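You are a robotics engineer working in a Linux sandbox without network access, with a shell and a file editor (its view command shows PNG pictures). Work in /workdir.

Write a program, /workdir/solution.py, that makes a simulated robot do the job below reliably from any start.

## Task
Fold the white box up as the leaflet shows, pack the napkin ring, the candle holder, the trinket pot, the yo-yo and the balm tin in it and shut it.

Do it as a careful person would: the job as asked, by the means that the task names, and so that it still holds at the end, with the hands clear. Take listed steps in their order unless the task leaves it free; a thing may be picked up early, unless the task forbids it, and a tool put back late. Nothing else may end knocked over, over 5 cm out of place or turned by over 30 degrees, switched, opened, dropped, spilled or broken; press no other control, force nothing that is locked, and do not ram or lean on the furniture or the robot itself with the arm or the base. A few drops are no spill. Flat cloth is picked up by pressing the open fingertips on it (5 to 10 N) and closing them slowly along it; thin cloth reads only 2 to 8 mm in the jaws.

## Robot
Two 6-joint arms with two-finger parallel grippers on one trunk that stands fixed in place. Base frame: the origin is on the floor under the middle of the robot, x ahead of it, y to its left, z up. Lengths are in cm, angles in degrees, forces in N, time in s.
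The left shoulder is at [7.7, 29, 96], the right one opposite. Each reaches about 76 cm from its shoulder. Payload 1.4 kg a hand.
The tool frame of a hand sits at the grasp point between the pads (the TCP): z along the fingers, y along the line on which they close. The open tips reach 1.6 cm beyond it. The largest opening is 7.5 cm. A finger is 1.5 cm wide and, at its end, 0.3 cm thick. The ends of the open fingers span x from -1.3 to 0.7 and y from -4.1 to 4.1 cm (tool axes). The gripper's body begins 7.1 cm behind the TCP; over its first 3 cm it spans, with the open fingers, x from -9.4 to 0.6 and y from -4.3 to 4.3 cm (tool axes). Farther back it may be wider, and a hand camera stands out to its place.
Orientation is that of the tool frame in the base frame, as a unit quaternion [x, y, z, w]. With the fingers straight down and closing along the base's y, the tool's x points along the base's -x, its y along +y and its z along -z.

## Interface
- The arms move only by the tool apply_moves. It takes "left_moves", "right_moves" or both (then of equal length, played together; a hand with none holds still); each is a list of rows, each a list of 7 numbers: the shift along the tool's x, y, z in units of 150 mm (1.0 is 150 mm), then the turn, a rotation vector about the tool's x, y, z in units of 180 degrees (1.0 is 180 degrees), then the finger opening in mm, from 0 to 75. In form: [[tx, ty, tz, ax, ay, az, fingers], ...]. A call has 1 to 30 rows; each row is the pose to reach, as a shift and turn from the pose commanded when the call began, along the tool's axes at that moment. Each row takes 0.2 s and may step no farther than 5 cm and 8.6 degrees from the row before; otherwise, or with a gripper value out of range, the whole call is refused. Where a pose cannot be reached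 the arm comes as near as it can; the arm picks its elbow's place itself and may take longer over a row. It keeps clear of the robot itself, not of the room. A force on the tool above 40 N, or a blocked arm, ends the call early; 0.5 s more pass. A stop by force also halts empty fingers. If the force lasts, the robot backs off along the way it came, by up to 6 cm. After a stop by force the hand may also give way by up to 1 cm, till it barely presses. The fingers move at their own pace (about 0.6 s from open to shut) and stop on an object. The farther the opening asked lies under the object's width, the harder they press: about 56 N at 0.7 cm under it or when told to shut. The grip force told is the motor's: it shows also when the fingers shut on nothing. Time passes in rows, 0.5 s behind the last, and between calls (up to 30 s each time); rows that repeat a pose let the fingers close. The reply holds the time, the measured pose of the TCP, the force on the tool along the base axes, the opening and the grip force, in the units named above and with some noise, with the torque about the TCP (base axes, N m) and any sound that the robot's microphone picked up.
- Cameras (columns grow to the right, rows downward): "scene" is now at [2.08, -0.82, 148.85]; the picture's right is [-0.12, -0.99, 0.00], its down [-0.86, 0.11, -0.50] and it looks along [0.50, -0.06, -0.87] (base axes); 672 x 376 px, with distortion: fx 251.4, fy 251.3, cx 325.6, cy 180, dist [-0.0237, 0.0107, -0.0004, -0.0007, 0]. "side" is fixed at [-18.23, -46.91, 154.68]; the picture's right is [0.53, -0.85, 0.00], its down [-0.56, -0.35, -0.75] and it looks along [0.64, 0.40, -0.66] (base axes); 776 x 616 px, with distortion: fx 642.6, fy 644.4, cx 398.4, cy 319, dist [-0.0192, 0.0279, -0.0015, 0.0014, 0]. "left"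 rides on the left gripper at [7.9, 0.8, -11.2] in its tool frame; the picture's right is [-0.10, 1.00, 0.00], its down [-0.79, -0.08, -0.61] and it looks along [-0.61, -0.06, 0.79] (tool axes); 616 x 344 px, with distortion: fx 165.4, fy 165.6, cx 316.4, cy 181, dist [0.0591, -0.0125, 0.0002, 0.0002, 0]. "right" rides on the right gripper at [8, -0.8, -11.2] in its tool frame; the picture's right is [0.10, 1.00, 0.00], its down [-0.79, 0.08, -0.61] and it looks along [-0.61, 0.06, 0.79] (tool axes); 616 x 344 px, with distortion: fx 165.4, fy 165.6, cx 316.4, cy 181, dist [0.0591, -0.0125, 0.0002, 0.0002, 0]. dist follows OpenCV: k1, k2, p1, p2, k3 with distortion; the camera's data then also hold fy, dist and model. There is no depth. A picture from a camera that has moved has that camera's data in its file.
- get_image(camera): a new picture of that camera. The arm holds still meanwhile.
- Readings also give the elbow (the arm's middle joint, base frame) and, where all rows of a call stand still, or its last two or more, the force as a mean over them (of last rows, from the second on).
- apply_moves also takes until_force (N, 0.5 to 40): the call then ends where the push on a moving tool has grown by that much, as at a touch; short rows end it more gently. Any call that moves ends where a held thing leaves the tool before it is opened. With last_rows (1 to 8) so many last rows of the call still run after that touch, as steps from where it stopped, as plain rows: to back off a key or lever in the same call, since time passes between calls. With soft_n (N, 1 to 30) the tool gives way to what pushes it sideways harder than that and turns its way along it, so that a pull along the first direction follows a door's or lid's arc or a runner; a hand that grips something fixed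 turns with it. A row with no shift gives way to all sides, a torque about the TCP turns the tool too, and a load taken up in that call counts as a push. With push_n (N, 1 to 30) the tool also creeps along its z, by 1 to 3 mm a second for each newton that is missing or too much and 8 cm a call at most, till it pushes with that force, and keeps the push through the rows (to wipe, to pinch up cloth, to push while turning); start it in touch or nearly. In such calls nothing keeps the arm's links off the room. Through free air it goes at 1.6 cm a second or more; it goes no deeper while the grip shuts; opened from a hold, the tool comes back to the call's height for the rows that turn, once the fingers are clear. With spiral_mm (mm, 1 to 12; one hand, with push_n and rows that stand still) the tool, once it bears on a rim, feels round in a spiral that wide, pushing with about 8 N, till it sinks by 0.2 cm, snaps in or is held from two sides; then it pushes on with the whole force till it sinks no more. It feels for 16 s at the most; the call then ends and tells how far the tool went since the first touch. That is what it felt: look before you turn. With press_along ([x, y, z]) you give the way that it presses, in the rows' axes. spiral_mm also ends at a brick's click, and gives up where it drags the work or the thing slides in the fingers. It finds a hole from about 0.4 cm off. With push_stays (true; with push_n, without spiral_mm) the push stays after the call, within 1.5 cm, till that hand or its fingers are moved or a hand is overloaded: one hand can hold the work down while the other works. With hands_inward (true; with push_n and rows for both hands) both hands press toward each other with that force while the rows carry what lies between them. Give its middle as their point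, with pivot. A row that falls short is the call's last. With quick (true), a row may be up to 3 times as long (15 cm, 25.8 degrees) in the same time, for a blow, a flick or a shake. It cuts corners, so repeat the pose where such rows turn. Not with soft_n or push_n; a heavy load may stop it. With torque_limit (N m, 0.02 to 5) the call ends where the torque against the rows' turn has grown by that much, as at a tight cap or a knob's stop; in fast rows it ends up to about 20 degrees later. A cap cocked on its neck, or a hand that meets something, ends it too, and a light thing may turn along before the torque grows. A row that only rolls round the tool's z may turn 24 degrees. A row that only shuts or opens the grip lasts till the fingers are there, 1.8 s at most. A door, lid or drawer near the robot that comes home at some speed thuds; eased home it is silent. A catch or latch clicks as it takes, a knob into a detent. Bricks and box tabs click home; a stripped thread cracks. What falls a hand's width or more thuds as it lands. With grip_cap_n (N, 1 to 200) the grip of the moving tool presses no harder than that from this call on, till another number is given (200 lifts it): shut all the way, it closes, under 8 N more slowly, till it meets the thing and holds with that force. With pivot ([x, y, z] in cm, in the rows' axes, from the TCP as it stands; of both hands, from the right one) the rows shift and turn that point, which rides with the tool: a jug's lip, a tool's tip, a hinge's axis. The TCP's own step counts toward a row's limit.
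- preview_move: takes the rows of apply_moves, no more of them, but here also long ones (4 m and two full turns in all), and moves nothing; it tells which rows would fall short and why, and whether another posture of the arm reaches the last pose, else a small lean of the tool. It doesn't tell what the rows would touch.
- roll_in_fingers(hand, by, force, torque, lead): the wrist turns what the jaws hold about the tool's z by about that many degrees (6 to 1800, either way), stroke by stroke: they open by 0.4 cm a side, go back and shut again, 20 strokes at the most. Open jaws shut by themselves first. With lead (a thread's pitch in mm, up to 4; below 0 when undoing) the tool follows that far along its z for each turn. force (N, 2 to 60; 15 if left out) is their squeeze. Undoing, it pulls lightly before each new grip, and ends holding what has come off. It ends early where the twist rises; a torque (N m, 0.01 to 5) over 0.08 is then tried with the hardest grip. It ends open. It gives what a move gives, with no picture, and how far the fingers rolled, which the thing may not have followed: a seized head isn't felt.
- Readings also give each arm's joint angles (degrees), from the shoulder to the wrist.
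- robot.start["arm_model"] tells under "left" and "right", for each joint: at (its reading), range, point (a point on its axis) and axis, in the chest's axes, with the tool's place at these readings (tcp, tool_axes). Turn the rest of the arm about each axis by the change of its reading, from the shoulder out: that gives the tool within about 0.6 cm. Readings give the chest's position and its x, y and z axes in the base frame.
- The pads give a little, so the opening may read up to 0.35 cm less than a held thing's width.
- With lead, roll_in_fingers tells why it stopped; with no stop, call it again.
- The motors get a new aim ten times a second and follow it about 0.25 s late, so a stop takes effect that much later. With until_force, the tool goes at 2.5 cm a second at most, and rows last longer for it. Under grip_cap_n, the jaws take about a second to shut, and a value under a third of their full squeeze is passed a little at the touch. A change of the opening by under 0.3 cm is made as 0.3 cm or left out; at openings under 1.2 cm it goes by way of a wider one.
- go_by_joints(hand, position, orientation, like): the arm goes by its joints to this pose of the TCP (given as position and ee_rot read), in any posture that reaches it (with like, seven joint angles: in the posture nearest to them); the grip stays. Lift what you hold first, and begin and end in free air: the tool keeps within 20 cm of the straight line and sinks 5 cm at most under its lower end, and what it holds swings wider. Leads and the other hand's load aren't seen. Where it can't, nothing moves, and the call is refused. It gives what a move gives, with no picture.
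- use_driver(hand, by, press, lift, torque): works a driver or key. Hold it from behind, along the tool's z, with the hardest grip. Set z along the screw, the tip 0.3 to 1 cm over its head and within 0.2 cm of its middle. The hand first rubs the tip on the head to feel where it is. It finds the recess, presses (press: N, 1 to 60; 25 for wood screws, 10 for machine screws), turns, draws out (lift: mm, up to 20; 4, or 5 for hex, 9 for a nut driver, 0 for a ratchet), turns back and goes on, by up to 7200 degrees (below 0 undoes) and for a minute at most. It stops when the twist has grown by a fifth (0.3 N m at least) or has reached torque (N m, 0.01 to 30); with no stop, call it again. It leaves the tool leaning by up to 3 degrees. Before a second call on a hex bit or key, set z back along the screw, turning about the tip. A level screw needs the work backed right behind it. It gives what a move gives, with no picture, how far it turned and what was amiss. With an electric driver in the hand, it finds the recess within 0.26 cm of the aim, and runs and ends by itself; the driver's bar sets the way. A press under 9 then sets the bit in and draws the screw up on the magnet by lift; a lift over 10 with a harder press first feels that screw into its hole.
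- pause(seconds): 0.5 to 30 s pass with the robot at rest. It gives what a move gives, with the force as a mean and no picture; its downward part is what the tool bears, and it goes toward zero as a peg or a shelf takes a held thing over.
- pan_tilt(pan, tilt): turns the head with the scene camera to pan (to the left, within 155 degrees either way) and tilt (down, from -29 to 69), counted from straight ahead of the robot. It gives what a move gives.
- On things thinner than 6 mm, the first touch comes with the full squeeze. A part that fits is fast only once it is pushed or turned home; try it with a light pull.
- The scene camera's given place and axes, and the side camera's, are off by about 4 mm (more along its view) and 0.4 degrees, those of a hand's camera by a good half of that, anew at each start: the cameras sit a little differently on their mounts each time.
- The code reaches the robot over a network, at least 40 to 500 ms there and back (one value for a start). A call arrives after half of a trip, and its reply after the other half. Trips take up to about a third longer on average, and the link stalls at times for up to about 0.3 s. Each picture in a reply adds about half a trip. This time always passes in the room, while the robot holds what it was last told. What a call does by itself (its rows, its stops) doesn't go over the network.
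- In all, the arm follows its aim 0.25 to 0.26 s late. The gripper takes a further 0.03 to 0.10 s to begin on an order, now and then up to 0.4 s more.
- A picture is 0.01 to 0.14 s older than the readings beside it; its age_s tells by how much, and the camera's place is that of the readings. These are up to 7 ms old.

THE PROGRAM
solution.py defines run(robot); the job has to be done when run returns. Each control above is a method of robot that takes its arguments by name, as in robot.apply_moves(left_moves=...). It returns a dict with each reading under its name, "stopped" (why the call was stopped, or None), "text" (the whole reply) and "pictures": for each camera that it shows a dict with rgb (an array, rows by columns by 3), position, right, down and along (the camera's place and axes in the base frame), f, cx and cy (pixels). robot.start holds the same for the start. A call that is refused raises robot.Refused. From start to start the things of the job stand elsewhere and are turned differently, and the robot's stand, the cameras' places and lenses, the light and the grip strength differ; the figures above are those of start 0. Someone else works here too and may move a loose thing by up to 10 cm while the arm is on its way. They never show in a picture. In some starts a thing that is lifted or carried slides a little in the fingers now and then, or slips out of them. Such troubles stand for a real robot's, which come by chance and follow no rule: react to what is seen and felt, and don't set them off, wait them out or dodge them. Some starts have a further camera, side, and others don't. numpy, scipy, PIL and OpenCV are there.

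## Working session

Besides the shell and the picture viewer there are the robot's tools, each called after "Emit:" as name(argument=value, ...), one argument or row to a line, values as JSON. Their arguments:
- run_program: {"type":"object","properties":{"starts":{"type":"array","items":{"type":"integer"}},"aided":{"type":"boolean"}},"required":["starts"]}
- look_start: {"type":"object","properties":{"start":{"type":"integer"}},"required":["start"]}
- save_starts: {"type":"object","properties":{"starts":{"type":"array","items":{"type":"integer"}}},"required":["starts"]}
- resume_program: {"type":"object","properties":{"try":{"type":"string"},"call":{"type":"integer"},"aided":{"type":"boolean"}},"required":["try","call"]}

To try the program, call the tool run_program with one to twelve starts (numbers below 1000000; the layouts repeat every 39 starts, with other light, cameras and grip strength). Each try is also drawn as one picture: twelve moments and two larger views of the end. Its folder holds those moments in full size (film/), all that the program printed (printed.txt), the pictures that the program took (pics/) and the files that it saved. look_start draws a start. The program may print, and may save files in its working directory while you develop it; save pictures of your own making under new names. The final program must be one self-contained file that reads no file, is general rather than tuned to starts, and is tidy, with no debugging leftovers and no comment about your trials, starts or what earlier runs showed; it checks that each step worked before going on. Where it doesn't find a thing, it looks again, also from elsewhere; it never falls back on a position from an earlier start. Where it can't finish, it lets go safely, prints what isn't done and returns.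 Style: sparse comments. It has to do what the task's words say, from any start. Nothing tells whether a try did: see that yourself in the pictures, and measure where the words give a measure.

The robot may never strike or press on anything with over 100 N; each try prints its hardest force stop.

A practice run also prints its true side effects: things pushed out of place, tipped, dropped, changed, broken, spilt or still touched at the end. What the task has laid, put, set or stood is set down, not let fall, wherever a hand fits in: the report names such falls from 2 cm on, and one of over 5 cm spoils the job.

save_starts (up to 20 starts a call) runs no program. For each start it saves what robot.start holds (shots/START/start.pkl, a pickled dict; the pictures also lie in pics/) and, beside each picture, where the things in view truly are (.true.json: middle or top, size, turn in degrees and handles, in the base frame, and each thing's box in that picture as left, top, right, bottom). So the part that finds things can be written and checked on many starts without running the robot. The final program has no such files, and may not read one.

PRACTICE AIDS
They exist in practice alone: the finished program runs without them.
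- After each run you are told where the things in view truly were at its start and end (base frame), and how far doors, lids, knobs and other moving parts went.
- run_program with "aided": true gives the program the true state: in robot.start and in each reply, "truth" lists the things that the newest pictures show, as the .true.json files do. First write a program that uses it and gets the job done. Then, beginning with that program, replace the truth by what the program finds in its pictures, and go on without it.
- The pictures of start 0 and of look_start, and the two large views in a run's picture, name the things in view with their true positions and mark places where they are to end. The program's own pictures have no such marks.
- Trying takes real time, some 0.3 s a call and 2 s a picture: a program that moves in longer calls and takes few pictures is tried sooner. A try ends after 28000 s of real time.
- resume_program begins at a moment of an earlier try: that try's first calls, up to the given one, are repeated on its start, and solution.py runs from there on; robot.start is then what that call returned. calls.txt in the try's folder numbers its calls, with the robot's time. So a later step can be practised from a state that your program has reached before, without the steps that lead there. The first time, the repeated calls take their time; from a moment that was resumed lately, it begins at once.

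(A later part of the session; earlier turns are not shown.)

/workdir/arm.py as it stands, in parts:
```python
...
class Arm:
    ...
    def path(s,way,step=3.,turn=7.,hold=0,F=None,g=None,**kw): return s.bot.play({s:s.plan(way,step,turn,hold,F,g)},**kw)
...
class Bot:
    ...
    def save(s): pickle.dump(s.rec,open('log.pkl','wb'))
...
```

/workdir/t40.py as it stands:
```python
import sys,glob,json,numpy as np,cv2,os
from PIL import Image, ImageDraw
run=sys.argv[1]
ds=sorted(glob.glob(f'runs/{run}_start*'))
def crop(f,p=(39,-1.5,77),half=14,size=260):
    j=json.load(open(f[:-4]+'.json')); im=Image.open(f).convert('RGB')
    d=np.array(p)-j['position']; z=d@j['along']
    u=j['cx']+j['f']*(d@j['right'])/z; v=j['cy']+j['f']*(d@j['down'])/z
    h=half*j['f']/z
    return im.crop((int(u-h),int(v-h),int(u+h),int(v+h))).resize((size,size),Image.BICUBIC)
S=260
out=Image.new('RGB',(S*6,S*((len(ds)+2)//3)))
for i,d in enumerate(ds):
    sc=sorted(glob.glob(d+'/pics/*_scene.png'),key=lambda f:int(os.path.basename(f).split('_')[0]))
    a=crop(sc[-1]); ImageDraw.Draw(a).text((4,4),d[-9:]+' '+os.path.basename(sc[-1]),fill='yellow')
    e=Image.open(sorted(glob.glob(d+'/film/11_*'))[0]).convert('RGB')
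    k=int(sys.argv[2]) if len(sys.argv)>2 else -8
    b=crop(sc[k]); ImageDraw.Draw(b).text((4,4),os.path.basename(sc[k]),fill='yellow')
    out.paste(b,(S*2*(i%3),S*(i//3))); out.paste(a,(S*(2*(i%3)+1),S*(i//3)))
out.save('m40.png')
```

View /workdir/m40.png

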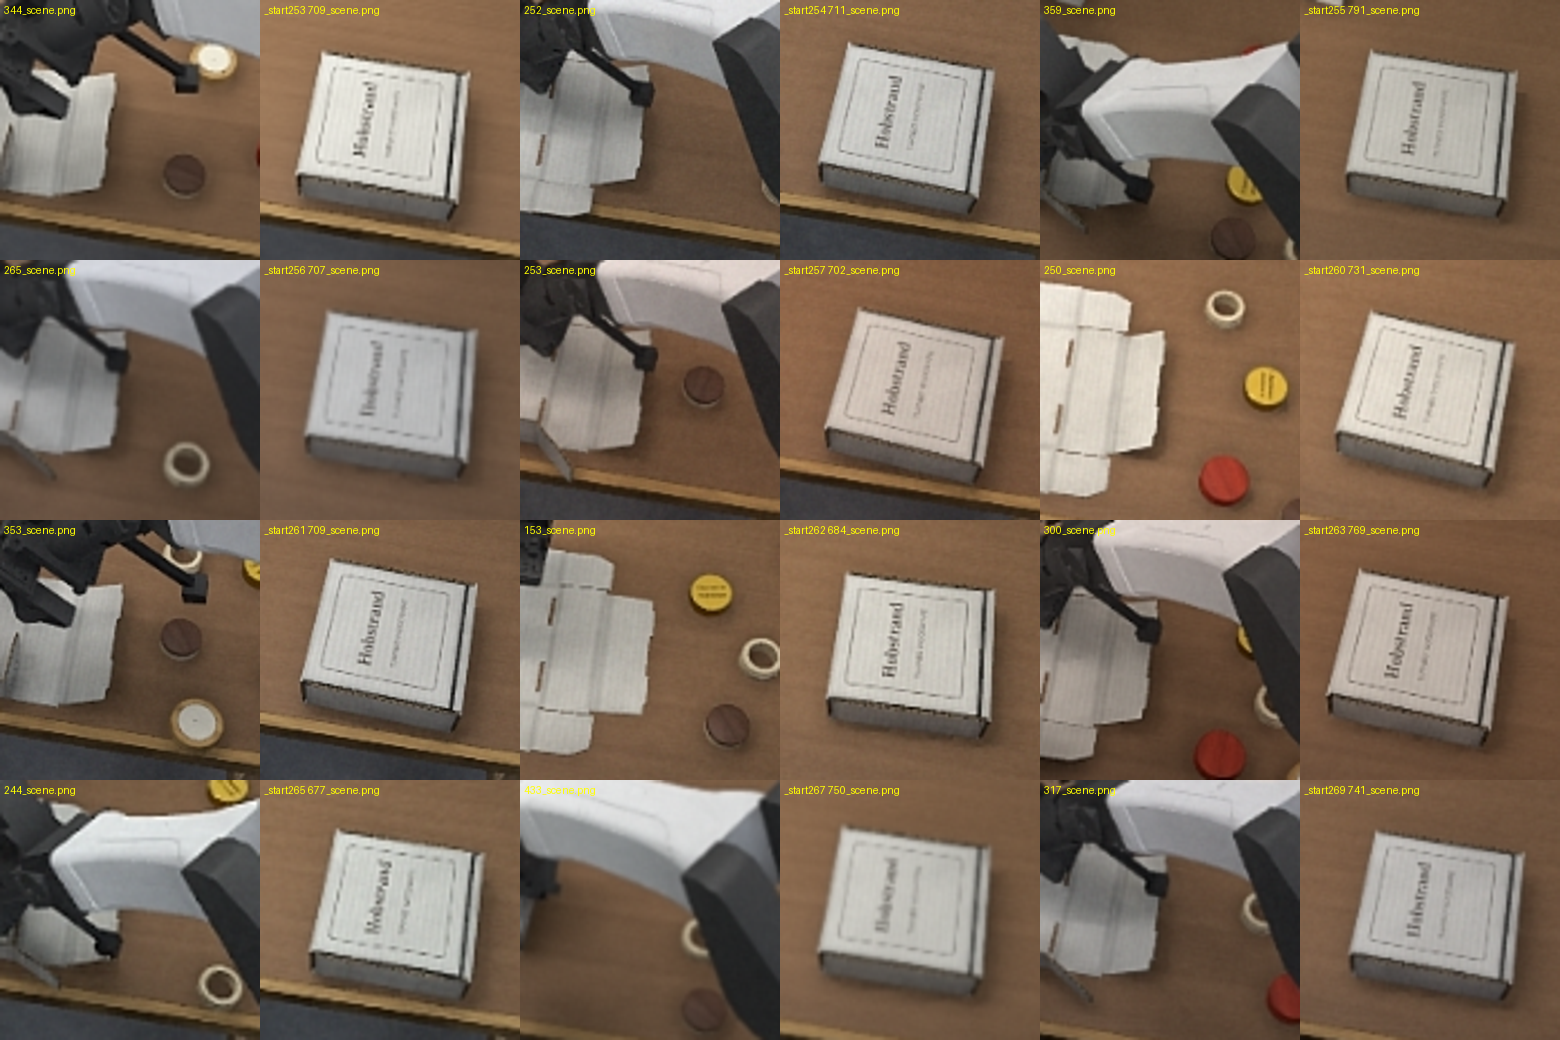

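```bash
cd /workdir && cat > t41.py <<'E'
import sys,glob,os
from PIL import Image, ImageDraw
run=sys.argv[1]; ks=sys.argv[2].split(',')
ds=sorted(glob.glob(f'runs/{run}_start*'))
if len(sys.argv)>3: ds=[d for d in ds if d.split('start')[1] in sys.argv[3:]]
W,H=380,260
n=len(ks); per=4//n if n<=4 else 1
out=Image.new('RGB',(W*n*per,H*((len(ds)+per-1)//per)))
for i,d in enumerate(ds):
    for j,k in enumerate(ks):
        f=glob.glob(f'{d}/film/{int(k):02d}_*')[0]
        im=Image.open(f).convert('RGB').crop((170,110,455,305)).resize((W,H),Image.BICUBIC)
        ImageDraw.Draw(im).text((4,4),d[-9:]+' '+os.path.basename(f),fill='yellow')
        out.paste(im,(W*(n*(i%per)+j),H*(i//per)))
out.save('m41.png')
E
python3 t41.py 081 8,9,10,11 261 265 267; python3 t40.py 081 -4
```

```text
(no output)
```

View /workdir/m41.png

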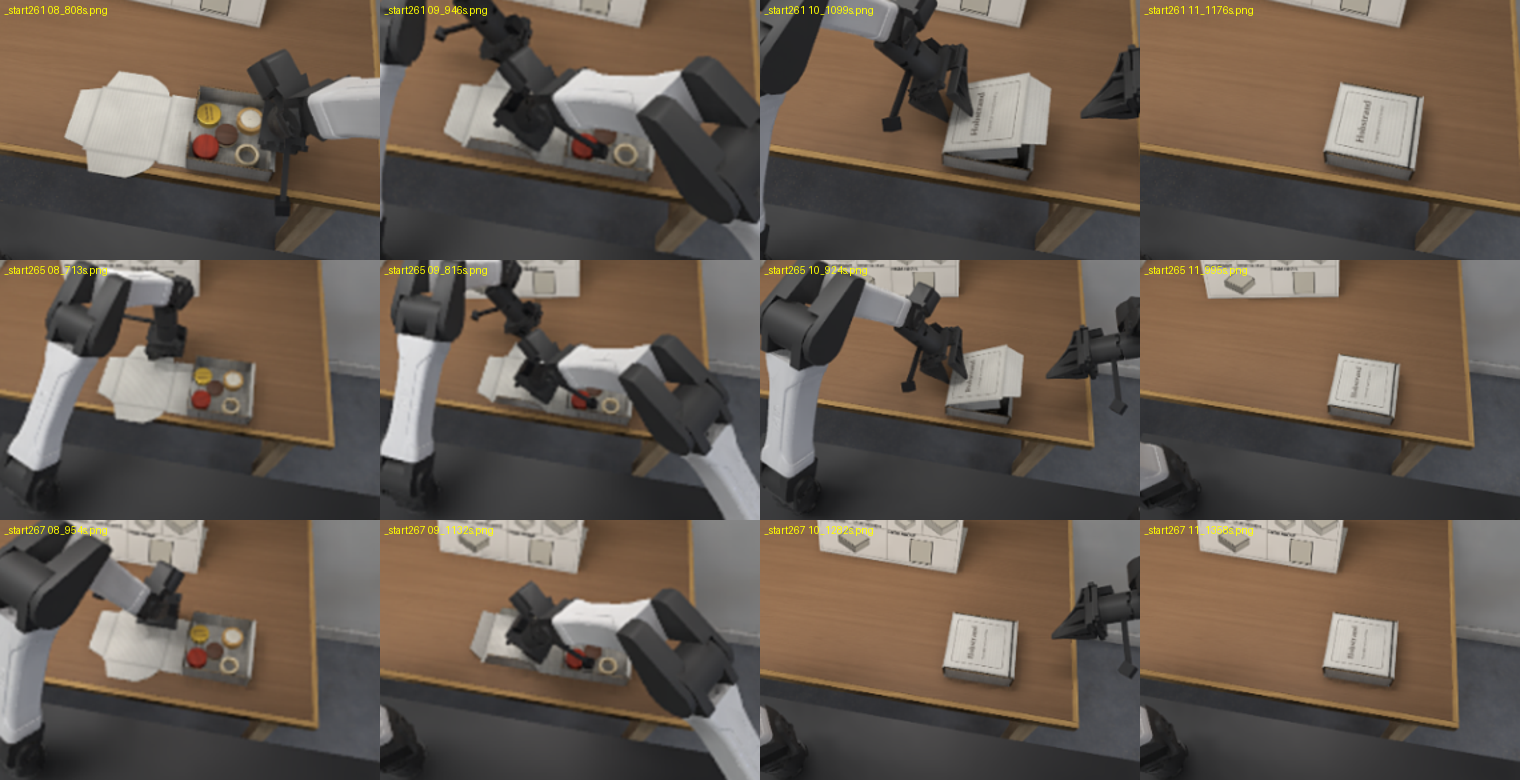

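View /workdir/m40.png

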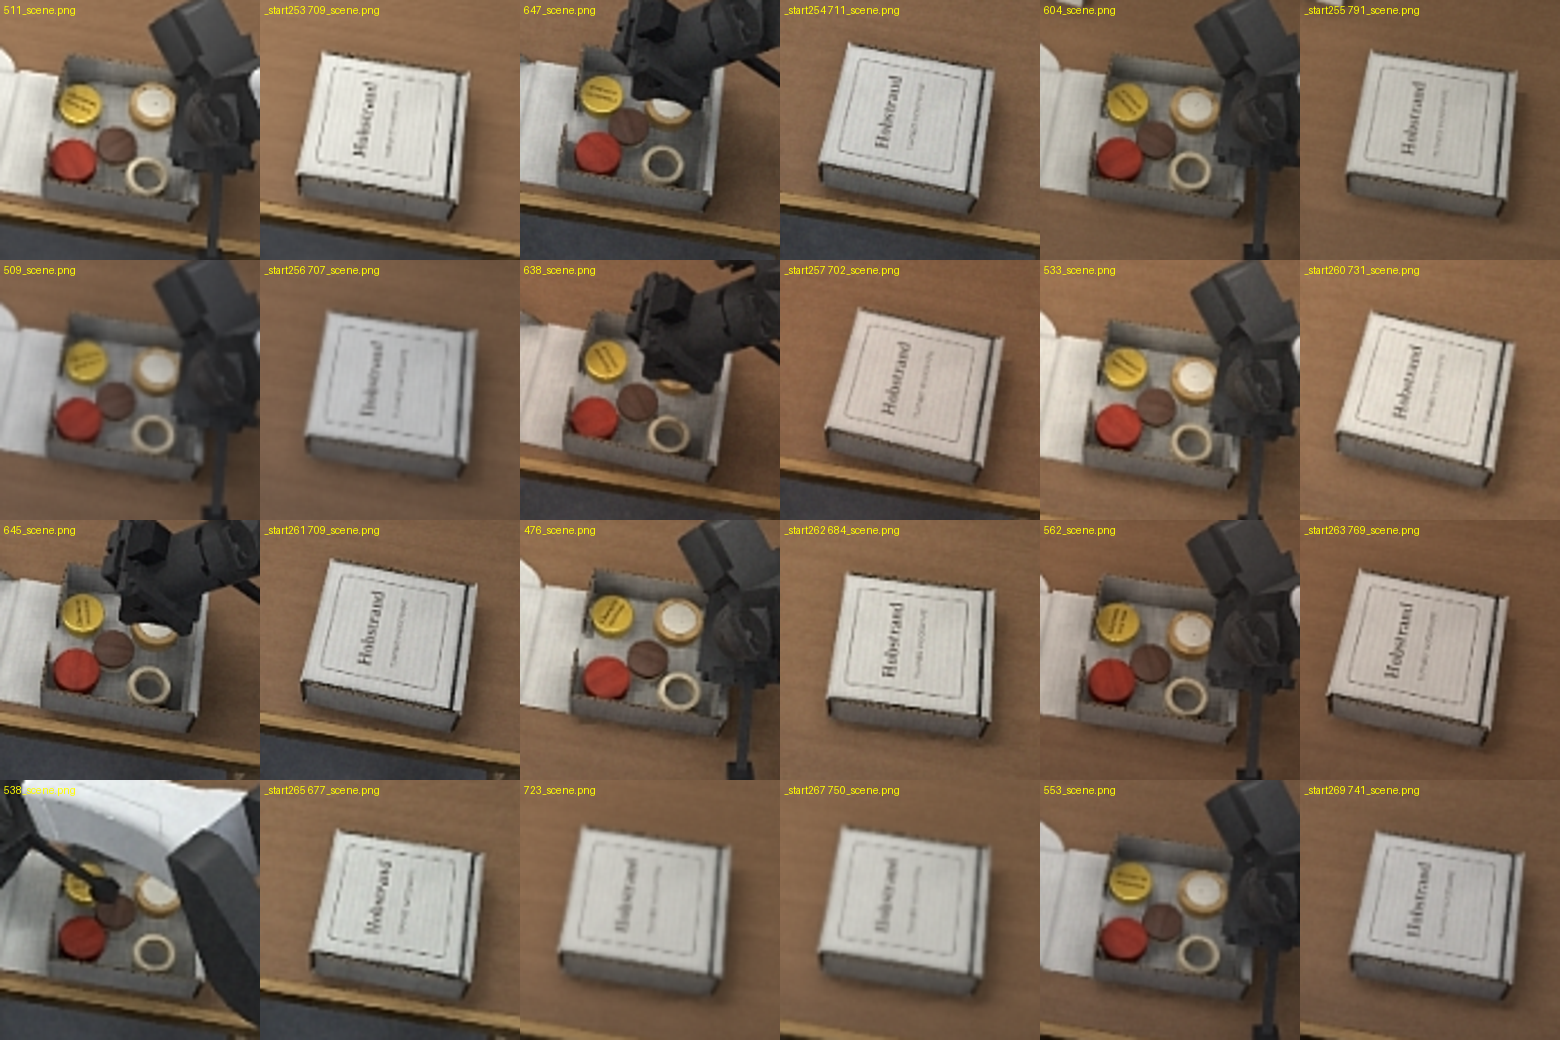

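Emit:
run_program(
  starts=[270,271,272,288,307,291,303,298,305,275,285,277],
)

```text
start 270: the program ran to its end; ended at 1123 s after 702 calls; force stops 0; side effects: none; picture: runs/082_start270/film.png
truly, at the start (base frame, cm): white box middle [39.5, 23.9, 74.1], turned 10.0 degrees; napkin ring middle [22.1, -7.5, 75.0], turned -122.0 degrees; white box inside top [39.4, 24.0, 74.3], turned 10.0 degrees; candle holder middle [41.7, -16.4, 75.0], turned -67.0 degrees; trinket pot middle [32.5, -6.2, 75.1], turned -87.0 degrees; yo-yo middle [26.6, -20.5, 75.1], turned 114.0 degrees; balm tin middle [24.2, -0.2, 74.9], turned 173.0 degrees; white box left front ear middle [31.2, 11.8, 74.1], turned to -0.0 degrees (shut 90.0, open 0.0); white box left side middle [29.4, 22.1, 74.1], turned to -0.0 degrees (shut 90.0, open 0.0); white box front wall middle [41.2, 13.5, 74.1], turned to -0.0 degrees (shut 90.0, open 0.0); white box wall top middle [41.7, 10.7, 74.1], turned to -0.0 degrees (shut 90.0, open 0.0); white box inner wall middle [42.2, 7.9, 74.1], turned to -0.0 degrees (shut 90.0, open 0.0); white box left back ear middle [27.7, 32.4, 74.1], turned to 0.0 degrees (shut 90.0, open 0.0); white box right front ear middle [51.3, 15.2, 74.1], turned to -0.0 degrees (shut 90.0, open 0.0); white box back wall middle [37.7, 34.2, 74.1], turned to -0.0 degrees (shut 90.0, open 0.0); white box right side middle [49.5, 25.6, 74.1], turned to -0.0 degrees (shut 90.0, open 0.0)
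truly, at the end (base frame, cm): white box middle [38.8, -1.0, 74.1], turned -1.0 degrees; napkin ring middle [34.8, -3.7, 75.3], turned 7.0 degrees; white box inside top [38.8, -0.8, 74.3], turned -1.0 degrees; candle holder middle [42.5, -4.3, 75.3], turned -9.0 degrees; trinket pot middle [38.8, 0.2, 75.4], turned -41.0 degrees; yo-yo middle [35.2, 3.8, 75.4], turned 31.0 degrees; balm tin middle [42.4, 3.8, 75.2], turned 96.0 degrees; white box wall top middle [38.7, -8.6, 79.2], turned to 92.0 degrees (shut 90.0, open 0.0); white box left front ear middle [33.9, -8.5, 76.7], turned to 89.6 degrees (shut 90.0, open 0.0); white box front wall middle [38.7, -8.9, 76.7], turned to 89.5 degrees (shut 90.0, open 0.0)
truly, parts that move: white box left front ear turns from 90 (shut) to 0 (open) degrees: -0 at the start, -59.9 to 164.7 on the way, 89.6 at the end; white box left side turns from 90 (shut) to 0 (open) degrees: -0 at the start, -0 to 155.4 on the way, 89.4 at the end; white box front wall turns from 90 (shut) to 0 (open) degrees: -0 at the start, -0.3 to 90.5 on the way, 89.5 at the end; white box wall top turns from 90 (shut) to 0 (open) degrees: -0 at the start, -0.4 to 92 on the way, 92 at the end; white box inner wall turns from 90 (shut) to 0 (open) degrees: -0 at the start, -0 to 126.3 on the way, 88.4 at the end; white box left back ear turns from 90 (shut) to 0 (open) degrees: 0 at the start, -59.9 to 161.9 on the way, 89.5 at the end; white box right front ear turns from 90 (shut) to 0 (open) degrees: -0 at the start, -71.9 to 167 on the way, 89.6 at the end; white box back wall turns from 90 (shut) to 0 (open) degrees: -0 at the start, -0.2 to 90.5 on the way, 87.6 at the end
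The box is folded, packed and shut.

start 271: the program ran to its end; ended at 1494 s after 719 calls; force stops 0; side effects: none; picture: runs/082_start271/film.png
truly, at the start (base frame, cm): white box middle [47.1, 13.8, 74.1], turned 4.0 degrees; napkin ring middle [47.2, -18.6, 75.0], turned -72.0 degrees; white box inside top [47.1, 14.0, 74.3], turned 4.0 degrees; candle holder middle [35.7, -10.3, 75.0], turned 65.0 degrees; trinket pot middle [29.6, -0.3, 75.1], turned 148.0 degrees; yo-yo middle [37.6, -20.2, 75.1], turned 51.0 degrees; balm tin middle [57.6, -13.5, 74.9], turned 134.0 degrees; white box left side middle [36.9, 13.2, 74.1], turned to -0.0 degrees (shut 90.0, open 0.0); white box left front ear middle [37.6, 2.7, 74.1], turned to -0.0 degrees (shut 90.0, open 0.0); white box left back ear middle [36.2, 23.6, 74.1], turned to 0.0 degrees (shut 90.0, open 0.0); white box front wall middle [47.8, 3.4, 74.1], turned to -0.0 degrees (shut 90.0, open 0.0); white box wall top middle [48.0, 0.5, 74.1], turned to -0.0 degrees (shut 90.0, open 0.0); white box back wall middle [46.4, 24.3, 74.1], turned to -0.0 degrees (shut 90.0, open 0.0); white box inner wall middle [48.1, -2.3, 74.1], turned to -0.0 degrees (shut 90.0, open 0.0); white box left lid wing middle [36.6, 34.0, 74.1], turned to 0.0 degrees (shut 90.0, open 0.0); white box right side middle [57.3, 14.5, 74.1], turned to -0.0 degrees (shut 90.0, open 0.0)
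truly, at the end (base frame, cm): white box middle [38.8, -1.8, 74.1], turned 0.0 degrees; napkin ring middle [34.6, -4.7, 75.3], turned 6.0 degrees; white box inside top [38.8, -1.7, 74.3], turned 0.0 degrees; candle holder middle [42.6, -5.1, 75.3], turned 114.0 degrees; trinket pot middle [38.6, -0.5, 75.4], turned -173.0 degrees; yo-yo middle [35.6, 3.1, 75.4], turned 120.0 degrees; balm tin middle [42.9, 3.0, 75.2], turned -156.0 degrees; white box wall top middle [38.8, -9.4, 79.2], turned to 91.4 degrees (shut 90.0, open 0.0); white box left front ear middle [34.0, -9.4, 76.7], turned to 89.6 degrees (shut 90.0, open 0.0); white box front wall middle [38.8, -9.8, 76.7], turned to 89.5 degrees (shut 90.0, open 0.0); white box inner wall middle [38.8, -9.1, 76.7], turned to 89.0 degrees (shut 90.0, open 0.0)
truly, parts that move: white box left side turns from 90 (shut) to 0 (open) degrees: -0 at the start, -0 to 155.5 on the way, 89.3 at the end; white box left front ear turns from 90 (shut) to 0 (open) degrees: -0 at the start, -58.1 to 165.7 on the way, 89.6 at the end; white box left back ear turns from 90 (shut) to 0 (open) degrees: 0 at the start, -58.1 to 165.4 on the way, 89.6 at the end; white box front wall turns from 90 (shut) to 0 (open) degrees: -0 at the start, -0.2 to 90.5 on the way, 89.5 at the end; white box wall top turns from 90 (shut) to 0 (open) degrees: -0 at the start, -0.3 to 91.5 on the way, 91.4 at the end; white box back wall turns from 90 (shut) to 0 (open) degrees: -0 at the start, -0.3 to 90.5 on the way, 87.6 at the end; white box inner wall turns from 90 (shut) to 0 (open) degrees: -0 at the start, -0 to 125.3 on the way, 89 at the end; white box left lid wing turns from 90 (shut) to 0 (open) degrees: 0 at the start, 0 to 172 on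 the way, 95 at the end
The box is folded, packed and shut.

start 272: the program ran to its end; ended at 1092 s after 694 calls; force stops 1, the hardest at 40 N; side effects: none; picture: runs/082_start272/film.png
truly, at the start (base frame, cm): white box middle [35.4, 17.9, 74.1], turned -13.0 degrees; napkin ring middle [64.8, -15.3, 75.0], turned 121.0 degrees; white box inside top [35.5, 18.0, 74.3], turned -13.0 degrees; candle holder middle [37.0, -22.6, 75.0], turned 107.0 degrees; trinket pot middle [41.1, -13.1, 75.1], turned 47.0 degrees; yo-yo middle [54.4, -7.4, 75.1], turned -173.0 degrees; balm tin middle [49.5, -22.1, 74.9], turned 66.0 degrees; white box left front ear middle [23.1, 10.0, 74.1], turned to -0.0 degrees (shut 90.0, open 0.0); white box front wall middle [33.0, 7.7, 74.1], turned to -0.0 degrees (shut 90.0, open 0.0); white box wall top middle [32.4, 4.8, 74.1], turned to -0.0 degrees (shut 90.0, open 0.0); white box inner wall middle [31.7, 2.1, 74.1], turned to -0.0 degrees (shut 90.0, open 0.0); white box left side middle [25.5, 20.2, 74.1], turned to -0.0 degrees (shut 90.0, open 0.0); white box right front ear middle [42.9, 5.3, 74.1], turned to -0.0 degrees (shut 90.0, open 0.0); white box right side middle [45.4, 15.5, 74.1], turned to -0.0 degrees (shut 90.0, open 0.0); white box left back ear middle [27.9, 30.3, 74.1], turned to 0.0 degrees (shut 90.0, open 0.0); white box back wall middle [37.9, 28.0, 74.1], turned to -0.0 degrees (shut 90.0, open 0.0)
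truly, at the end (base frame, cm): white box middle [39.3, -1.5, 74.1], turned -2.0 degrees; napkin ring middle [34.8, -4.7, 75.3], turned -174.0 degrees; white box inside top [39.3, -1.3, 74.3], turned -2.0 degrees; candle holder middle [43.1, -5.2, 75.3], turned 170.0 degrees; trinket pot middle [38.8, -0.9, 75.4], turned 109.0 degrees; yo-yo middle [35.9, 2.9, 75.4], turned -114.0 degrees; balm tin middle [43.1, 3.0, 75.2], turned 140.0 degrees; white box wall top middle [39.0, -9.1, 79.2], turned to 91.1 degrees (shut 90.0, open 0.0); white box left front ear middle [34.2, -8.9, 76.7], turned to 89.6 degrees (shut 90.0, open 0.0); white box front wall middle [39.0, -9.4, 76.7], turned to 89.5 degrees (shut 90.0, open 0.0); white box inner wall middle [39.0, -8.7, 76.7], turned to 88.6 degrees (shut 90.0, open 0.0)
truly, parts that move: white box left front ear turns from 90 (shut) to 0 (open) degrees: -0 at the start, -69.6 to 164.5 on the way, 89.6 at the end; white box front wall turns from 90 (shut) to 0 (open) degrees: -0 at the start, -0.3 to 90.5 on the way, 89.5 at the end; white box wall top turns from 90 (shut) to 0 (open) degrees: -0 at the start, -0.9 to 91.9 on the way, 91.1 at the end; white box inner wall turns from 90 (shut) to 0 (open) degrees: -0 at the start, -0 to 126.8 on the way, 88.6 at the end; white box left side turns from 90 (shut) to 0 (open) degrees: -0 at the start, -0 to 158.5 on the way, 89.4 at the end; white box right front ear turns from 90 (shut) to 0 (open) degrees: -0 at the start, -68.8 to 165.6 on the way, 89.6 at the end; white box right side turns from 90 (shut) to 0 (open) degrees: -0 at the start, -0 to 158.4 on the way, 89.4 at the end; white box left back ear turns from 90 (shut) to 0 (open) degrees: 0 at the start, -69.6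 to 164.1 on the way, 89.5 at the end
The box is folded, packed and shut.

start 288: the program ran to its end; ended at 1428 s after 926 calls; force stops 0; side effects: none; picture: runs/082_start288/film.png
truly, at the start (base frame, cm): white box middle [37.4, 23.1, 74.1], turned 3.0 degrees; napkin ring middle [21.6, -7.1, 75.0], turned 51.0 degrees; white box inside top [37.4, 23.2, 74.3], turned 3.0 degrees; candle holder middle [20.7, -24.4, 75.0], turned -140.0 degrees; trinket pot middle [50.8, -7.1, 75.1], turned 106.0 degrees; yo-yo middle [32.3, -2.0, 75.1], turned -125.0 degrees; balm tin middle [34.9, -18.7, 74.9], turned -163.0 degrees; white box left front ear middle [27.7, 12.0, 74.1], turned to -0.0 degrees (shut 90.0, open 0.0); white box inner wall middle [38.2, 6.9, 74.1], turned to -0.0 degrees (shut 90.0, open 0.0); white box wall top middle [38.1, 9.7, 74.1], turned to -0.0 degrees (shut 90.0, open 0.0); white box front wall middle [37.9, 12.6, 74.1], turned to -0.0 degrees (shut 90.0, open 0.0); white box left side middle [27.2, 22.5, 74.1], turned to -0.0 degrees (shut 90.0, open 0.0); white box right front ear middle [48.1, 13.1, 74.1], turned to -0.0 degrees (shut 90.0, open 0.0); white box left back ear middle [26.6, 32.9, 74.1], turned to 0.0 degrees (shut 90.0, open 0.0); white box right side middle [47.6, 23.6, 74.1], turned to -0.0 degrees (shut 90.0, open 0.0); white box back wall middle [36.8, 33.5, 74.1], turned to -0.0 degrees (shut 90.0, open 0.0)
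truly, at the end (base frame, cm): white box middle [37.3, -2.4, 74.1], turned -2.0 degrees; napkin ring middle [33.3, -5.3, 75.3], turned 125.0 degrees; white box inside top [37.3, -2.2, 74.3], turned -2.0 degrees; candle holder middle [41.2, -6.0, 75.3], turned -115.0 degrees; trinket pot middle [37.1, -1.4, 75.4], turned 166.0 degrees; yo-yo middle [33.9, 2.2, 75.4], turned -141.0 degrees; balm tin middle [41.6, 2.1, 75.2], turned -98.0 degrees; white box wall top middle [37.1, -10.0, 79.2], turned to 90.8 degrees (shut 90.0, open 0.0); white box left front ear middle [32.3, -9.8, 76.7], turned to 89.6 degrees (shut 90.0, open 0.0); white box front wall middle [37.0, -10.3, 76.7], turned to 89.4 degrees (shut 90.0, open 0.0); white box inner wall middle [37.1, -9.6, 76.7], turned to 88.4 degrees (shut 90.0, open 0.0); white box lid flap middle [37.1, -9.1, 77.3], turned to 87.6 degrees (shut 90.0, open 0.0); white box right front ear middle [41.8, -10.1, 76.7], turned to 89.6 degrees (shut 90.0, open 0.0)
truly, parts that move: white box left front ear turns from 90 (shut) to 0 (open) degrees: -0 at the start, -61.7 to 163.1 on the way, 89.6 at the end; white box inner wall turns from 90 (shut) to 0 (open) degrees: -0 at the start, -0 to 126.7 on the way, 88.4 at the end; white box wall top turns from 90 (shut) to 0 (open) degrees: -0 at the start, -1.5 to 92 on the way, 90.8 at the end; white box front wall turns from 90 (shut) to 0 (open) degrees: -0 at the start, -0.3 to 90.5 on the way, 89.4 at the end; white box left side turns from 90 (shut) to 0 (open) degrees: -0 at the start, -0 to 156 on the way, 89.4 at the end; white box right front ear turns from 90 (shut) to 0 (open) degrees: -0 at the start, -51.4 to 165.6 on the way, 89.6 at the end; white box left back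 ear turns from 90 (shut) to 0 (open) degrees: 0 at the start, -61.7 to 165.6 on the way, 89.6 at the end; white box right side turns from 90 (shut) to 0 (open) degrees: -0 at the start, -0 to 153.5 on the way, 89.4 at the end
The box is folded, packed and shut.

start 307: the program ran to its end; ended at 1430 s after 884 calls; force stops 1, the hardest at 40 N; side effects: none; picture: runs/082_start307/film.png
truly, at the start (base frame, cm): white box middle [44.3, 30.8, 74.1], turned -1.0 degrees; napkin ring middle [28.8, -3.5, 75.0], turned -80.0 degrees; white box inside top [44.3, 30.9, 74.3], turned -1.0 degrees; candle holder middle [41.5, 3.2, 75.0], turned 162.0 degrees; trinket pot middle [43.5, -12.8, 75.1], turned -63.0 degrees; yo-yo middle [54.7, -3.0, 75.1], turned 76.0 degrees; balm tin middle [57.2, 7.7, 74.9], turned 5.0 degrees; white box left front ear middle [33.8, 20.5, 74.1], turned to -0.0 degrees (shut 90.0, open 0.0); white box left side middle [34.1, 31.0, 74.1], turned to -0.0 degrees (shut 90.0, open 0.0); white box front wall middle [44.0, 20.3, 74.1], turned to -0.0 degrees (shut 90.0, open 0.0); white box wall top middle [43.9, 17.4, 74.1], turned to -0.0 degrees (shut 90.0, open 0.0); white box inner wall middle [43.9, 14.6, 74.1], turned to -0.0 degrees (shut 90.0, open 0.0); white box left back ear middle [34.4, 41.4, 74.1], turned to 0.0 degrees (shut 90.0, open 0.0); white box back wall middle [44.6, 41.2, 74.1], turned to -0.0 degrees (shut 90.0, open 0.0); white box right front ear middle [54.2, 20.0, 74.1], turned to -0.0 degrees (shut 90.0, open 0.0); white box right side middle [54.5, 30.5, 74.1], turned to -0.0 degrees (shut 90.0, open 0.0)
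truly, at the end (base frame, cm): white box middle [39.0, -3.5, 74.1], turned -2.0 degrees; napkin ring middle [34.7, -6.4, 75.3], turned -52.0 degrees; white box inside top [39.0, -3.3, 74.3], turned -2.0 degrees; candle holder middle [42.5, -7.0, 75.3], turned -164.0 degrees; trinket pot middle [39.0, -2.0, 75.4], turned 4.0 degrees; yo-yo middle [35.3, 1.4, 75.4], turned 134.0 degrees; balm tin middle [42.6, 0.9, 75.2], turned 29.0 degrees; white box wall top middle [38.7, -11.1, 79.2], turned to 92.5 degrees (shut 90.0, open 0.0); white box left front ear middle [34.0, -10.9, 76.7], turned to 89.6 degrees (shut 90.0, open 0.0); white box front wall middle [38.7, -11.4, 76.7], turned to 89.5 degrees (shut 90.0, open 0.0); white box inner wall middle [38.7, -10.7, 76.7], turned to 86.7 degrees (shut 90.0, open 0.0); white box lid flap middle [38.8, -10.2, 77.0], turned to 86.7 degrees (shut 90.0, open 0.0); white box right front ear middle [43.5, -11.2, 76.7], turned to 89.6 degrees (shut 90.0, open 0.0)
truly, parts that move: white box left front ear turns from 90 (shut) to 0 (open) degrees: -0 at the start, -68.5 to 165.1 on the way, 89.6 at the end; white box left side turns from 90 (shut) to 0 (open) degrees: -0 at the start, -0 to 158 on the way, 89.6 at the end; white box front wall turns from 90 (shut) to 0 (open) degrees: -0 at the start, -0.4 to 90.5 on the way, 89.5 at the end; white box wall top turns from 90 (shut) to 0 (open) degrees: -0 at the start, -1.1 to 93.8 on the way, 92.5 at the end; white box inner wall turns from 90 (shut) to 0 (open) degrees: -0 at the start, -0 to 123 on the way, 86.7 at the end; white box left back ear turns from 90 (shut) to 0 (open) degrees: 0 at the start, -68.4 to 164.2 on the way, 89.5 at the end; white box back wall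 turns from 90 (shut) to 0 (open) degrees: -0 at the start, -0.2 to 90.5 on the way, 88.2 at the end; white box right front ear turns from 90 (shut) to 0 (open) degrees: -0 at the start, -62.1 to 143.9 on the way, 89.6 at the end
The box is folded, packed and shut.

start 291: the program ran to its end; ended at 978 s after 617 calls; force stops 0; side effects: none; picture: runs/082_start291/film.png
truly, at the start (base frame, cm): white box middle [43.2, 14.3, 74.1], turned 0.0 degrees; napkin ring middle [43.9, -11.1, 75.0], turned 19.0 degrees; white box inside top [43.2, 14.5, 74.3], turned 0.0 degrees; candle holder middle [39.9, -19.8, 75.0], turned 83.0 degrees; trinket pot middle [32.2, -21.1, 75.1], turned 50.0 degrees; yo-yo middle [50.5, -20.5, 75.1], turned 174.0 degrees; balm tin middle [53.4, -11.1, 74.9], turned 50.0 degrees; white box left side middle [33.0, 14.4, 74.1], turned to -0.0 degrees (shut 90.0, open 0.0); white box left front ear middle [32.9, 3.9, 74.1], turned to -0.0 degrees (shut 90.0, open 0.0); white box front wall middle [43.1, 3.8, 74.1], turned to -0.0 degrees (shut 90.0, open 0.0); white box wall top middle [43.1, 1.0, 74.1], turned to -0.0 degrees (shut 90.0, open 0.0); white box left back ear middle [33.0, 24.8, 74.1], turned to 0.0 degrees (shut 90.0, open 0.0); white box inner wall middle [43.1, -1.9, 74.1], turned to -0.0 degrees (shut 90.0, open 0.0); white box back wall middle [43.2, 24.8, 74.1], turned to -0.0 degrees (shut 90.0, open 0.0); white box right side middle [53.4, 14.3, 74.1], turned to -0.0 degrees (shut 90.0, open 0.0); white box right front ear middle [53.3, 3.8, 74.1], turned to -0.0 degrees (shut 90.0, open 0.0)
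truly, at the end (base frame, cm): white box middle [39.1, -1.4, 74.1], turned -2.0 degrees; napkin ring middle [35.0, -4.6, 75.3], turned 76.0 degrees; white box inside top [39.1, -1.3, 74.3], turned -2.0 degrees; candle holder middle [42.6, -4.7, 75.3], turned 158.0 degrees; trinket pot middle [38.3, -0.3, 75.4], turned 90.0 degrees; yo-yo middle [35.4, 3.6, 75.4], turned -113.0 degrees; balm tin middle [42.8, 3.4, 75.2], turned 130.0 degrees; white box wall top middle [38.8, -9.0, 79.2], turned to 90.6 degrees (shut 90.0, open 0.0); white box left front ear middle [34.1, -8.9, 76.7], turned to 89.6 degrees (shut 90.0, open 0.0); white box front wall middle [38.8, -9.4, 76.7], turned to 89.4 degrees (shut 90.0, open 0.0); white box inner wall middle [38.8, -8.7, 76.7], turned to 88.7 degrees (shut 90.0, open 0.0); white box lid flap middle [38.8, -8.2, 77.1], turned to 87.0 degrees (shut 90.0, open 0.0)
truly, parts that move: white box left side turns from 90 (shut) to 0 (open) degrees: -0 at the start, -0 to 157.4 on the way, 89.4 at the end; white box left front ear turns from 90 (shut) to 0 (open) degrees: -0 at the start, -65.5 to 165.9 on the way, 89.6 at the end; white box front wall turns from 90 (shut) to 0 (open) degrees: -0 at the start, -0.2 to 90.5 on the way, 89.4 at the end; white box wall top turns from 90 (shut) to 0 (open) degrees: -0 at the start, -0.8 to 91.8 on the way, 90.6 at the end; white box left back ear turns from 90 (shut) to 0 (open) degrees: 0 at the start, -65.5 to 163 on the way, 89.6 at the end; white box inner wall turns from 90 (shut) to 0 (open) degrees: -0 at the start, -0 to 126.6 on the way, 88.7 at the end; white box back wall turns from 90 (shut) to 0 (open) degrees: -0 at the start, -0.2 to 90.5 on the way, 89.5 at the end; white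 box right side turns from 90 (shut) to 0 (open) degrees: -0 at the start, -0 to 159.6 on the way, 89.3 at the end
The box is folded, packed and shut.

start 303: the program ran to its end; ended at 1361 s after 804 calls; force stops 0; side effects: none; picture: runs/082_start303/film.png
truly, at the start (base frame, cm): white box middle [41.0, 31.3, 74.1], turned -14.0 degrees; napkin ring middle [34.5, 0.0, 75.0], turned 175.0 degrees; white box inside top [41.1, 31.5, 74.3], turned -14.0 degrees; candle holder middle [55.1, 3.8, 75.0], turned 3.0 degrees; trinket pot middle [45.8, 2.7, 75.1], turned -93.0 degrees; yo-yo middle [61.5, -9.4, 75.1], turned 109.0 degrees; balm tin middle [32.7, -11.5, 74.9], turned 7.0 degrees; white box wall top middle [37.8, 18.3, 74.1], turned to -0.0 degrees (shut 90.0, open 0.0); white box front wall middle [38.5, 21.1, 74.1], turned to -0.0 degrees (shut 90.0, open 0.0); white box left front ear middle [28.6, 23.6, 74.1], turned to -0.0 degrees (shut 90.0, open 0.0); white box inner wall middle [37.1, 15.6, 74.1], turned to -0.0 degrees (shut 90.0, open 0.0); white box left side middle [31.1, 33.8, 74.1], turned to -0.0 degrees (shut 90.0, open 0.0); white box right front ear middle [48.4, 18.6, 74.1], turned to -0.0 degrees (shut 90.0, open 0.0); white box right side middle [51.0, 28.8, 74.1], turned to -0.0 degrees (shut 90.0, open 0.0); white box back wall middle [43.6, 41.5, 74.1], turned to -0.0 degrees (shut 90.0, open 0.0); white box left back ear middle [33.7, 43.9, 74.1], turned to 0.0 degrees (shut 90.0, open 0.0)
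truly, at the end (base frame, cm): white box middle [39.5, -3.4, 74.1], turned 0.0 degrees; napkin ring middle [35.7, -6.4, 75.3], turned -143.0 degrees; white box inside top [39.5, -3.2, 74.3], turned 0.0 degrees; candle holder middle [43.1, -6.3, 75.3], turned 63.0 degrees; trinket pot middle [39.6, -2.4, 75.4], turned -26.0 degrees; yo-yo middle [34.8, -1.4, 75.4], turned 174.0 degrees; balm tin middle [44.2, -1.3, 75.2], turned 74.0 degrees; white box wall top middle [39.5, -11.0, 79.3], turned to 81.8 degrees (shut 90.0, open 0.0); white box left front ear middle [34.7, -11.0, 76.8], turned to 89.6 degrees (shut 90.0, open 0.0); white box lid flap middle [39.5, -9.9, 81.0], turned to 92.4 degrees (shut 90.0, open 0.0); white box front wall middle [39.5, -11.3, 76.7], turned to 89.5 degrees (shut 90.0, open 0.0); white box inner wall middle [39.5, -10.6, 76.8], turned to 97.3 degrees (shut 90.0, open 0.0); white box right front ear middle [44.3, -10.9, 76.8], turned to 89.6 degrees (shut 90.0, open 0.0)
truly, parts that move: white box wall top turns from 90 (shut) to 0 (open) degrees: -0 at the start, -0.4 to 90.8 on the way, 81.8 at the end; white box front wall turns from 90 (shut) to 0 (open) degrees: -0 at the start, -0.3 to 90.5 on the way, 89.5 at the end; white box left front ear turns from 90 (shut) to 0 (open) degrees: -0 at the start, -69.2 to 164 on the way, 89.6 at the end; white box inner wall turns from 90 (shut) to 0 (open) degrees: -0 at the start, -0 to 128 on the way, 97.3 at the end; white box left side turns from 90 (shut) to 0 (open) degrees: -0 at the start, -0 to 158.3 on the way, 88.8 at the end; white box right front ear turns from 90 (shut) to 0 (open) degrees: -0 at the start, -47.9 to 165.8 on the way, 89.6 at the end; white box right side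 turns from 90 (shut) to 0 (open) degrees: -0 at the start, -0 to 152.5 on the way, 89.1 at the end; white box back wall turns from 90 (shut) to 0 (open) degrees: -0 at the start, -0.2 to 90.6 on the way, 86.2 at the end
Stopped because something is under the lid. Not done: shut the lid

start 298: the program ran to its end; ended at 1318 s after 693 calls; force stops 0; side effects: none; picture: runs/082_start298/film.png
truly, at the start (base frame, cm): white box middle [40.9, 19.5, 74.1], turned 10.0 degrees; napkin ring middle [60.4, -11.8, 75.0], turned 2.0 degrees; white box inside top [40.8, 19.7, 74.3], turned 10.0 degrees; candle holder middle [30.0, -29.4, 75.0], turned -161.0 degrees; trinket pot middle [28.5, -7.1, 75.1], turned 124.0 degrees; yo-yo middle [44.4, -4.1, 75.1], turned -13.0 degrees; balm tin middle [51.3, -14.9, 74.9], turned 49.0 degrees; white box left front ear middle [32.5, 7.5, 74.1], turned to -0.0 degrees (shut 90.0, open 0.0); white box left side middle [30.8, 17.9, 74.1], turned to -0.0 degrees (shut 90.0, open 0.0); white box front wall middle [42.6, 9.2, 74.1], turned to -0.0 degrees (shut 90.0, open 0.0); white box wall top middle [43.1, 6.4, 74.1], turned to -0.0 degrees (shut 90.0, open 0.0); white box inner wall middle [43.5, 3.6, 74.1], turned to -0.0 degrees (shut 90.0, open 0.0); white box left back ear middle [29.1, 28.1, 74.1], turned to 0.0 degrees (shut 90.0, open 0.0); white box right front ear middle [52.7, 10.9, 74.1], turned to -0.0 degrees (shut 90.0, open 0.0); white box back wall middle [39.1, 29.9, 74.1], turned to -0.0 degrees (shut 90.0, open 0.0); white box right side middle [50.9, 21.2, 74.1], turned to -0.0 degrees (shut 90.0, open 0.0)
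truly, at the end (base frame, cm): white box middle [38.8, -0.8, 74.1], turned 0.0 degrees; napkin ring middle [34.9, -3.7, 75.3], turned 66.0 degrees; white box inside top [38.8, -0.6, 74.3], turned 0.0 degrees; candle holder middle [42.5, -3.9, 75.3], turned -21.0 degrees; trinket pot middle [39.7, 0.9, 75.4], turned 168.0 degrees; yo-yo middle [35.6, 3.8, 75.4], turned 40.0 degrees; balm tin middle [42.9, 4.2, 75.2], turned 115.0 degrees; new sleeve middle [34.0, 80.0, 77.0], turned -90.0 degrees; white box wall top middle [38.8, -8.4, 79.2], turned to 91.6 degrees (shut 90.0, open 0.0); white box left front ear middle [34.1, -8.4, 76.7], turned to 89.6 degrees (shut 90.0, open 0.0)
truly, parts that move: white box left front ear turns from 90 (shut) to 0 (open) degrees: -0 at the start, -55.4 to 164.4 on the way, 89.6 at the end; white box left side turns from 90 (shut) to 0 (open) degrees: -0 at the start, -0 to 153.9 on the way, 89.4 at the end; white box front wall turns from 90 (shut) to 0 (open) degrees: -0 at the start, -0.3 to 90.5 on the way, 89.5 at the end; white box wall top turns from 90 (shut) to 0 (open) degrees: -0 at the start, -0.4 to 91.7 on the way, 91.6 at the end; white box inner wall turns from 90 (shut) to 0 (open) degrees: -0 at the start, -0 to 129 on the way, 88.8 at the end; white box left back ear turns from 90 (shut) to 0 (open) degrees: 0 at the start, -55.3 to 164.5 on the way, 89.5 at the end; white box right front ear turns from 90 (shut) to 0 (open) degrees: -0 at the start, -72.8 to 165.2 on the way, 89.6 at the end; white box back wall turns from 90 (shut) to 0 (open) degrees: -0 at the start, -0.2 to 90.5 on the way, 87.5 at the end
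The box is folded, packed and shut.

start 305: the program ran to its end; ended at 997 s after 653 calls; force stops 0; side effects: none; picture: runs/082_start305/film.png
truly, at the start (base frame, cm): white box middle [36.1, 30.1, 74.1], turned 7.0 degrees; napkin ring middle [25.4, 0.5, 75.0], turned -27.0 degrees; white box inside top [36.1, 30.2, 74.3], turned 7.0 degrees; candle holder middle [33.5, -13.9, 75.0], turned 135.0 degrees; trinket pot middle [46.0, 0.8, 75.1], turned -174.0 degrees; yo-yo middle [59.0, -5.0, 75.1], turned 38.0 degrees; balm tin middle [34.3, -3.0, 74.9], turned -41.0 degrees; white box left front ear middle [27.2, 18.5, 74.1], turned to -0.0 degrees (shut 90.0, open 0.0); white box wall top middle [37.7, 16.8, 74.1], turned to -0.0 degrees (shut 90.0, open 0.0); white box inner wall middle [38.0, 14.0, 74.1], turned to -0.0 degrees (shut 90.0, open 0.0); white box front wall middle [37.3, 19.7, 74.1], turned to -0.0 degrees (shut 90.0, open 0.0); white box left side middle [26.0, 28.9, 74.1], turned to -0.0 degrees (shut 90.0, open 0.0); white box right front ear middle [47.5, 20.8, 74.1], turned to -0.0 degrees (shut 90.0, open 0.0); white box right side middle [46.3, 31.2, 74.1], turned to -0.0 degrees (shut 90.0, open 0.0); white box left back ear middle [24.8, 39.3, 74.1], turned to 0.0 degrees (shut 90.0, open 0.0); white box back wall middle [34.9, 40.5, 74.1], turned to -0.0 degrees (shut 90.0, open 0.0)
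truly, at the end (base frame, cm): white box middle [38.8, -1.8, 74.1], turned 0.0 degrees; napkin ring middle [34.9, -4.9, 75.3], turned -17.0 degrees; white box inside top [38.8, -1.6, 74.3], turned 0.0 degrees; candle holder middle [42.8, -4.7, 75.3], turned -174.0 degrees; trinket pot middle [38.2, -0.9, 75.4], turned -122.0 degrees; yo-yo middle [35.5, 3.2, 75.4], turned 102.0 degrees; balm tin middle [42.4, 2.9, 75.2], turned 5.0 degrees; leaflet middle [64.9, 40.5, 87.3], turned -78.0 degrees; white box wall top middle [38.8, -9.4, 79.2], turned to 92.5 degrees (shut 90.0, open 0.0); white box left front ear middle [34.0, -9.4, 76.7], turned to 89.6 degrees (shut 90.0, open 0.0); white box front wall middle [38.8, -9.7, 76.7], turned to 89.5 degrees (shut 90.0, open 0.0); white box inner wall middle [38.8, -9.0, 76.7], turned to 88.0 degrees (shut 90.0, open 0.0)
truly, parts that move: white box left front ear turns from 90 (shut) to 0 (open) degrees: -0 at the start, -62.7 to 163.5 on the way, 89.6 at the end; white box wall top turns from 90 (shut) to 0 (open) degrees: -0 at the start, -0.4 to 92.9 on the way, 92.5 at the end; white box inner wall turns from 90 (shut) to 0 (open) degrees: -0 at the start, -0 to 135 on the way, 88 at the end; white box front wall turns from 90 (shut) to 0 (open) degrees: -0 at the start, -0.2 to 90.5 on the way, 89.5 at the end; white box left side turns from 90 (shut) to 0 (open) degrees: -0 at the start, -0 to 156.1 on the way, 89.5 at the end; white box right front ear turns from 90 (shut) to 0 (open) degrees: -0 at the start, -65.2 to 165.1 on the way, 89.6 at the end; white box right side turns from 90 (shut) to 0 (open) degrees: -0 at the start, -0 to 157.5 on the way, 89.5 at the end; white box left back ear turns from 90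 (shut) to 0 (open) degrees: 0 at the start, -62.6 to 163.9 on the way, 89.4 at the end
The box is folded, packed and shut.

start 275: the program ran to its end; ended at 1164 s after 718 calls; force stops 0; side effects: none; picture: runs/082_start275/film.png
truly, at the start (base frame, cm): white box middle [36.1, 27.3, 74.1], turned 12.0 degrees; napkin ring middle [36.6, 0.2, 75.0], turned 28.0 degrees; white box inside top [36.1, 27.5, 74.3], turned 12.0 degrees; candle holder middle [57.5, -11.9, 75.0], turned 135.0 degrees; trinket pot middle [48.8, -3.0, 75.1], turned 40.0 degrees; yo-yo middle [60.6, -3.2, 75.1], turned -176.0 degrees; balm tin middle [35.6, -16.8, 74.9], turned -131.0 degrees; white box left front ear middle [28.4, 14.9, 74.1], turned to -0.0 degrees (shut 90.0, open 0.0); white box left side middle [26.2, 25.2, 74.1], turned to -0.0 degrees (shut 90.0, open 0.0); white box front wall middle [38.3, 17.1, 74.1], turned to -0.0 degrees (shut 90.0, open 0.0); white box wall top middle [38.9, 14.2, 74.1], turned to -0.0 degrees (shut 90.0, open 0.0); white box inner wall middle [39.5, 11.5, 74.1], turned to -0.0 degrees (shut 90.0, open 0.0); white box left back ear middle [24.0, 35.4, 74.1], turned to 0.0 degrees (shut 90.0, open 0.0); white box back wall middle [34.0, 37.6, 74.1], turned to -0.0 degrees (shut 90.0, open 0.0); white box right front ear middle [48.3, 19.2, 74.1], turned to -0.0 degrees (shut 90.0, open 0.0); white box right side middle [46.1, 29.4, 74.1], turned to -0.0 degrees (shut 90.0, open 0.0)
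truly, at the end (base frame, cm): white box middle [39.0, -1.5, 74.1], turned -2.0 degrees; napkin ring middle [34.8, -4.7, 75.3], turned 66.0 degrees; white box inside top [39.0, -1.3, 74.3], turned -2.0 degrees; candle holder middle [43.0, -4.7, 75.3], turned -168.0 degrees; trinket pot middle [38.4, -0.6, 75.4], turned 95.0 degrees; yo-yo middle [35.8, 3.4, 75.4], turned -119.0 degrees; balm tin middle [42.9, 3.1, 75.2], turned -71.0 degrees; white box wall top middle [38.7, -9.1, 79.2], turned to 91.6 degrees (shut 90.0, open 0.0); white box left front ear middle [34.0, -8.9, 76.7], turned to 89.6 degrees (shut 90.0, open 0.0); white box front wall middle [38.7, -9.4, 76.7], turned to 89.5 degrees (shut 90.0, open 0.0)
truly, parts that move: white box left front ear turns from 90 (shut) to 0 (open) degrees: -0 at the start, -67.2 to 165.6 on the way, 89.6 at the end; white box left side turns from 90 (shut) to 0 (open) degrees: -0 at the start, -0 to 157.9 on the way, 89.4 at the end; white box front wall turns from 90 (shut) to 0 (open) degrees: -0 at the start, -0.4 to 90.5 on the way, 89.5 at the end; white box wall top turns from 90 (shut) to 0 (open) degrees: -0 at the start, -0.9 to 91.7 on the way, 91.6 at the end; white box inner wall turns from 90 (shut) to 0 (open) degrees: -0 at the start, -0 to 126.5 on the way, 88.8 at the end; white box left back ear turns from 90 (shut) to 0 (open) degrees: 0 at the start, -67.1 to 163.3 on the way, 89.5 at the end; white box back wall turns from 90 (shut) to 0 (open) degrees: -0 at the start, -0.2 to 90.5 on the way, 88.4 at the end; white box right front ear turns from 90 (shut) to 0 (open) degrees: -0 at the start, -69.5 to 165.5 on the way, 89.6 at the end
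The box is folded, packed and shut.

start 285: the program ran to its end; ended at 1322 s after 798 calls; force stops 2, the hardest at 40 N; side effects: none; picture: runs/082_start285/film.png
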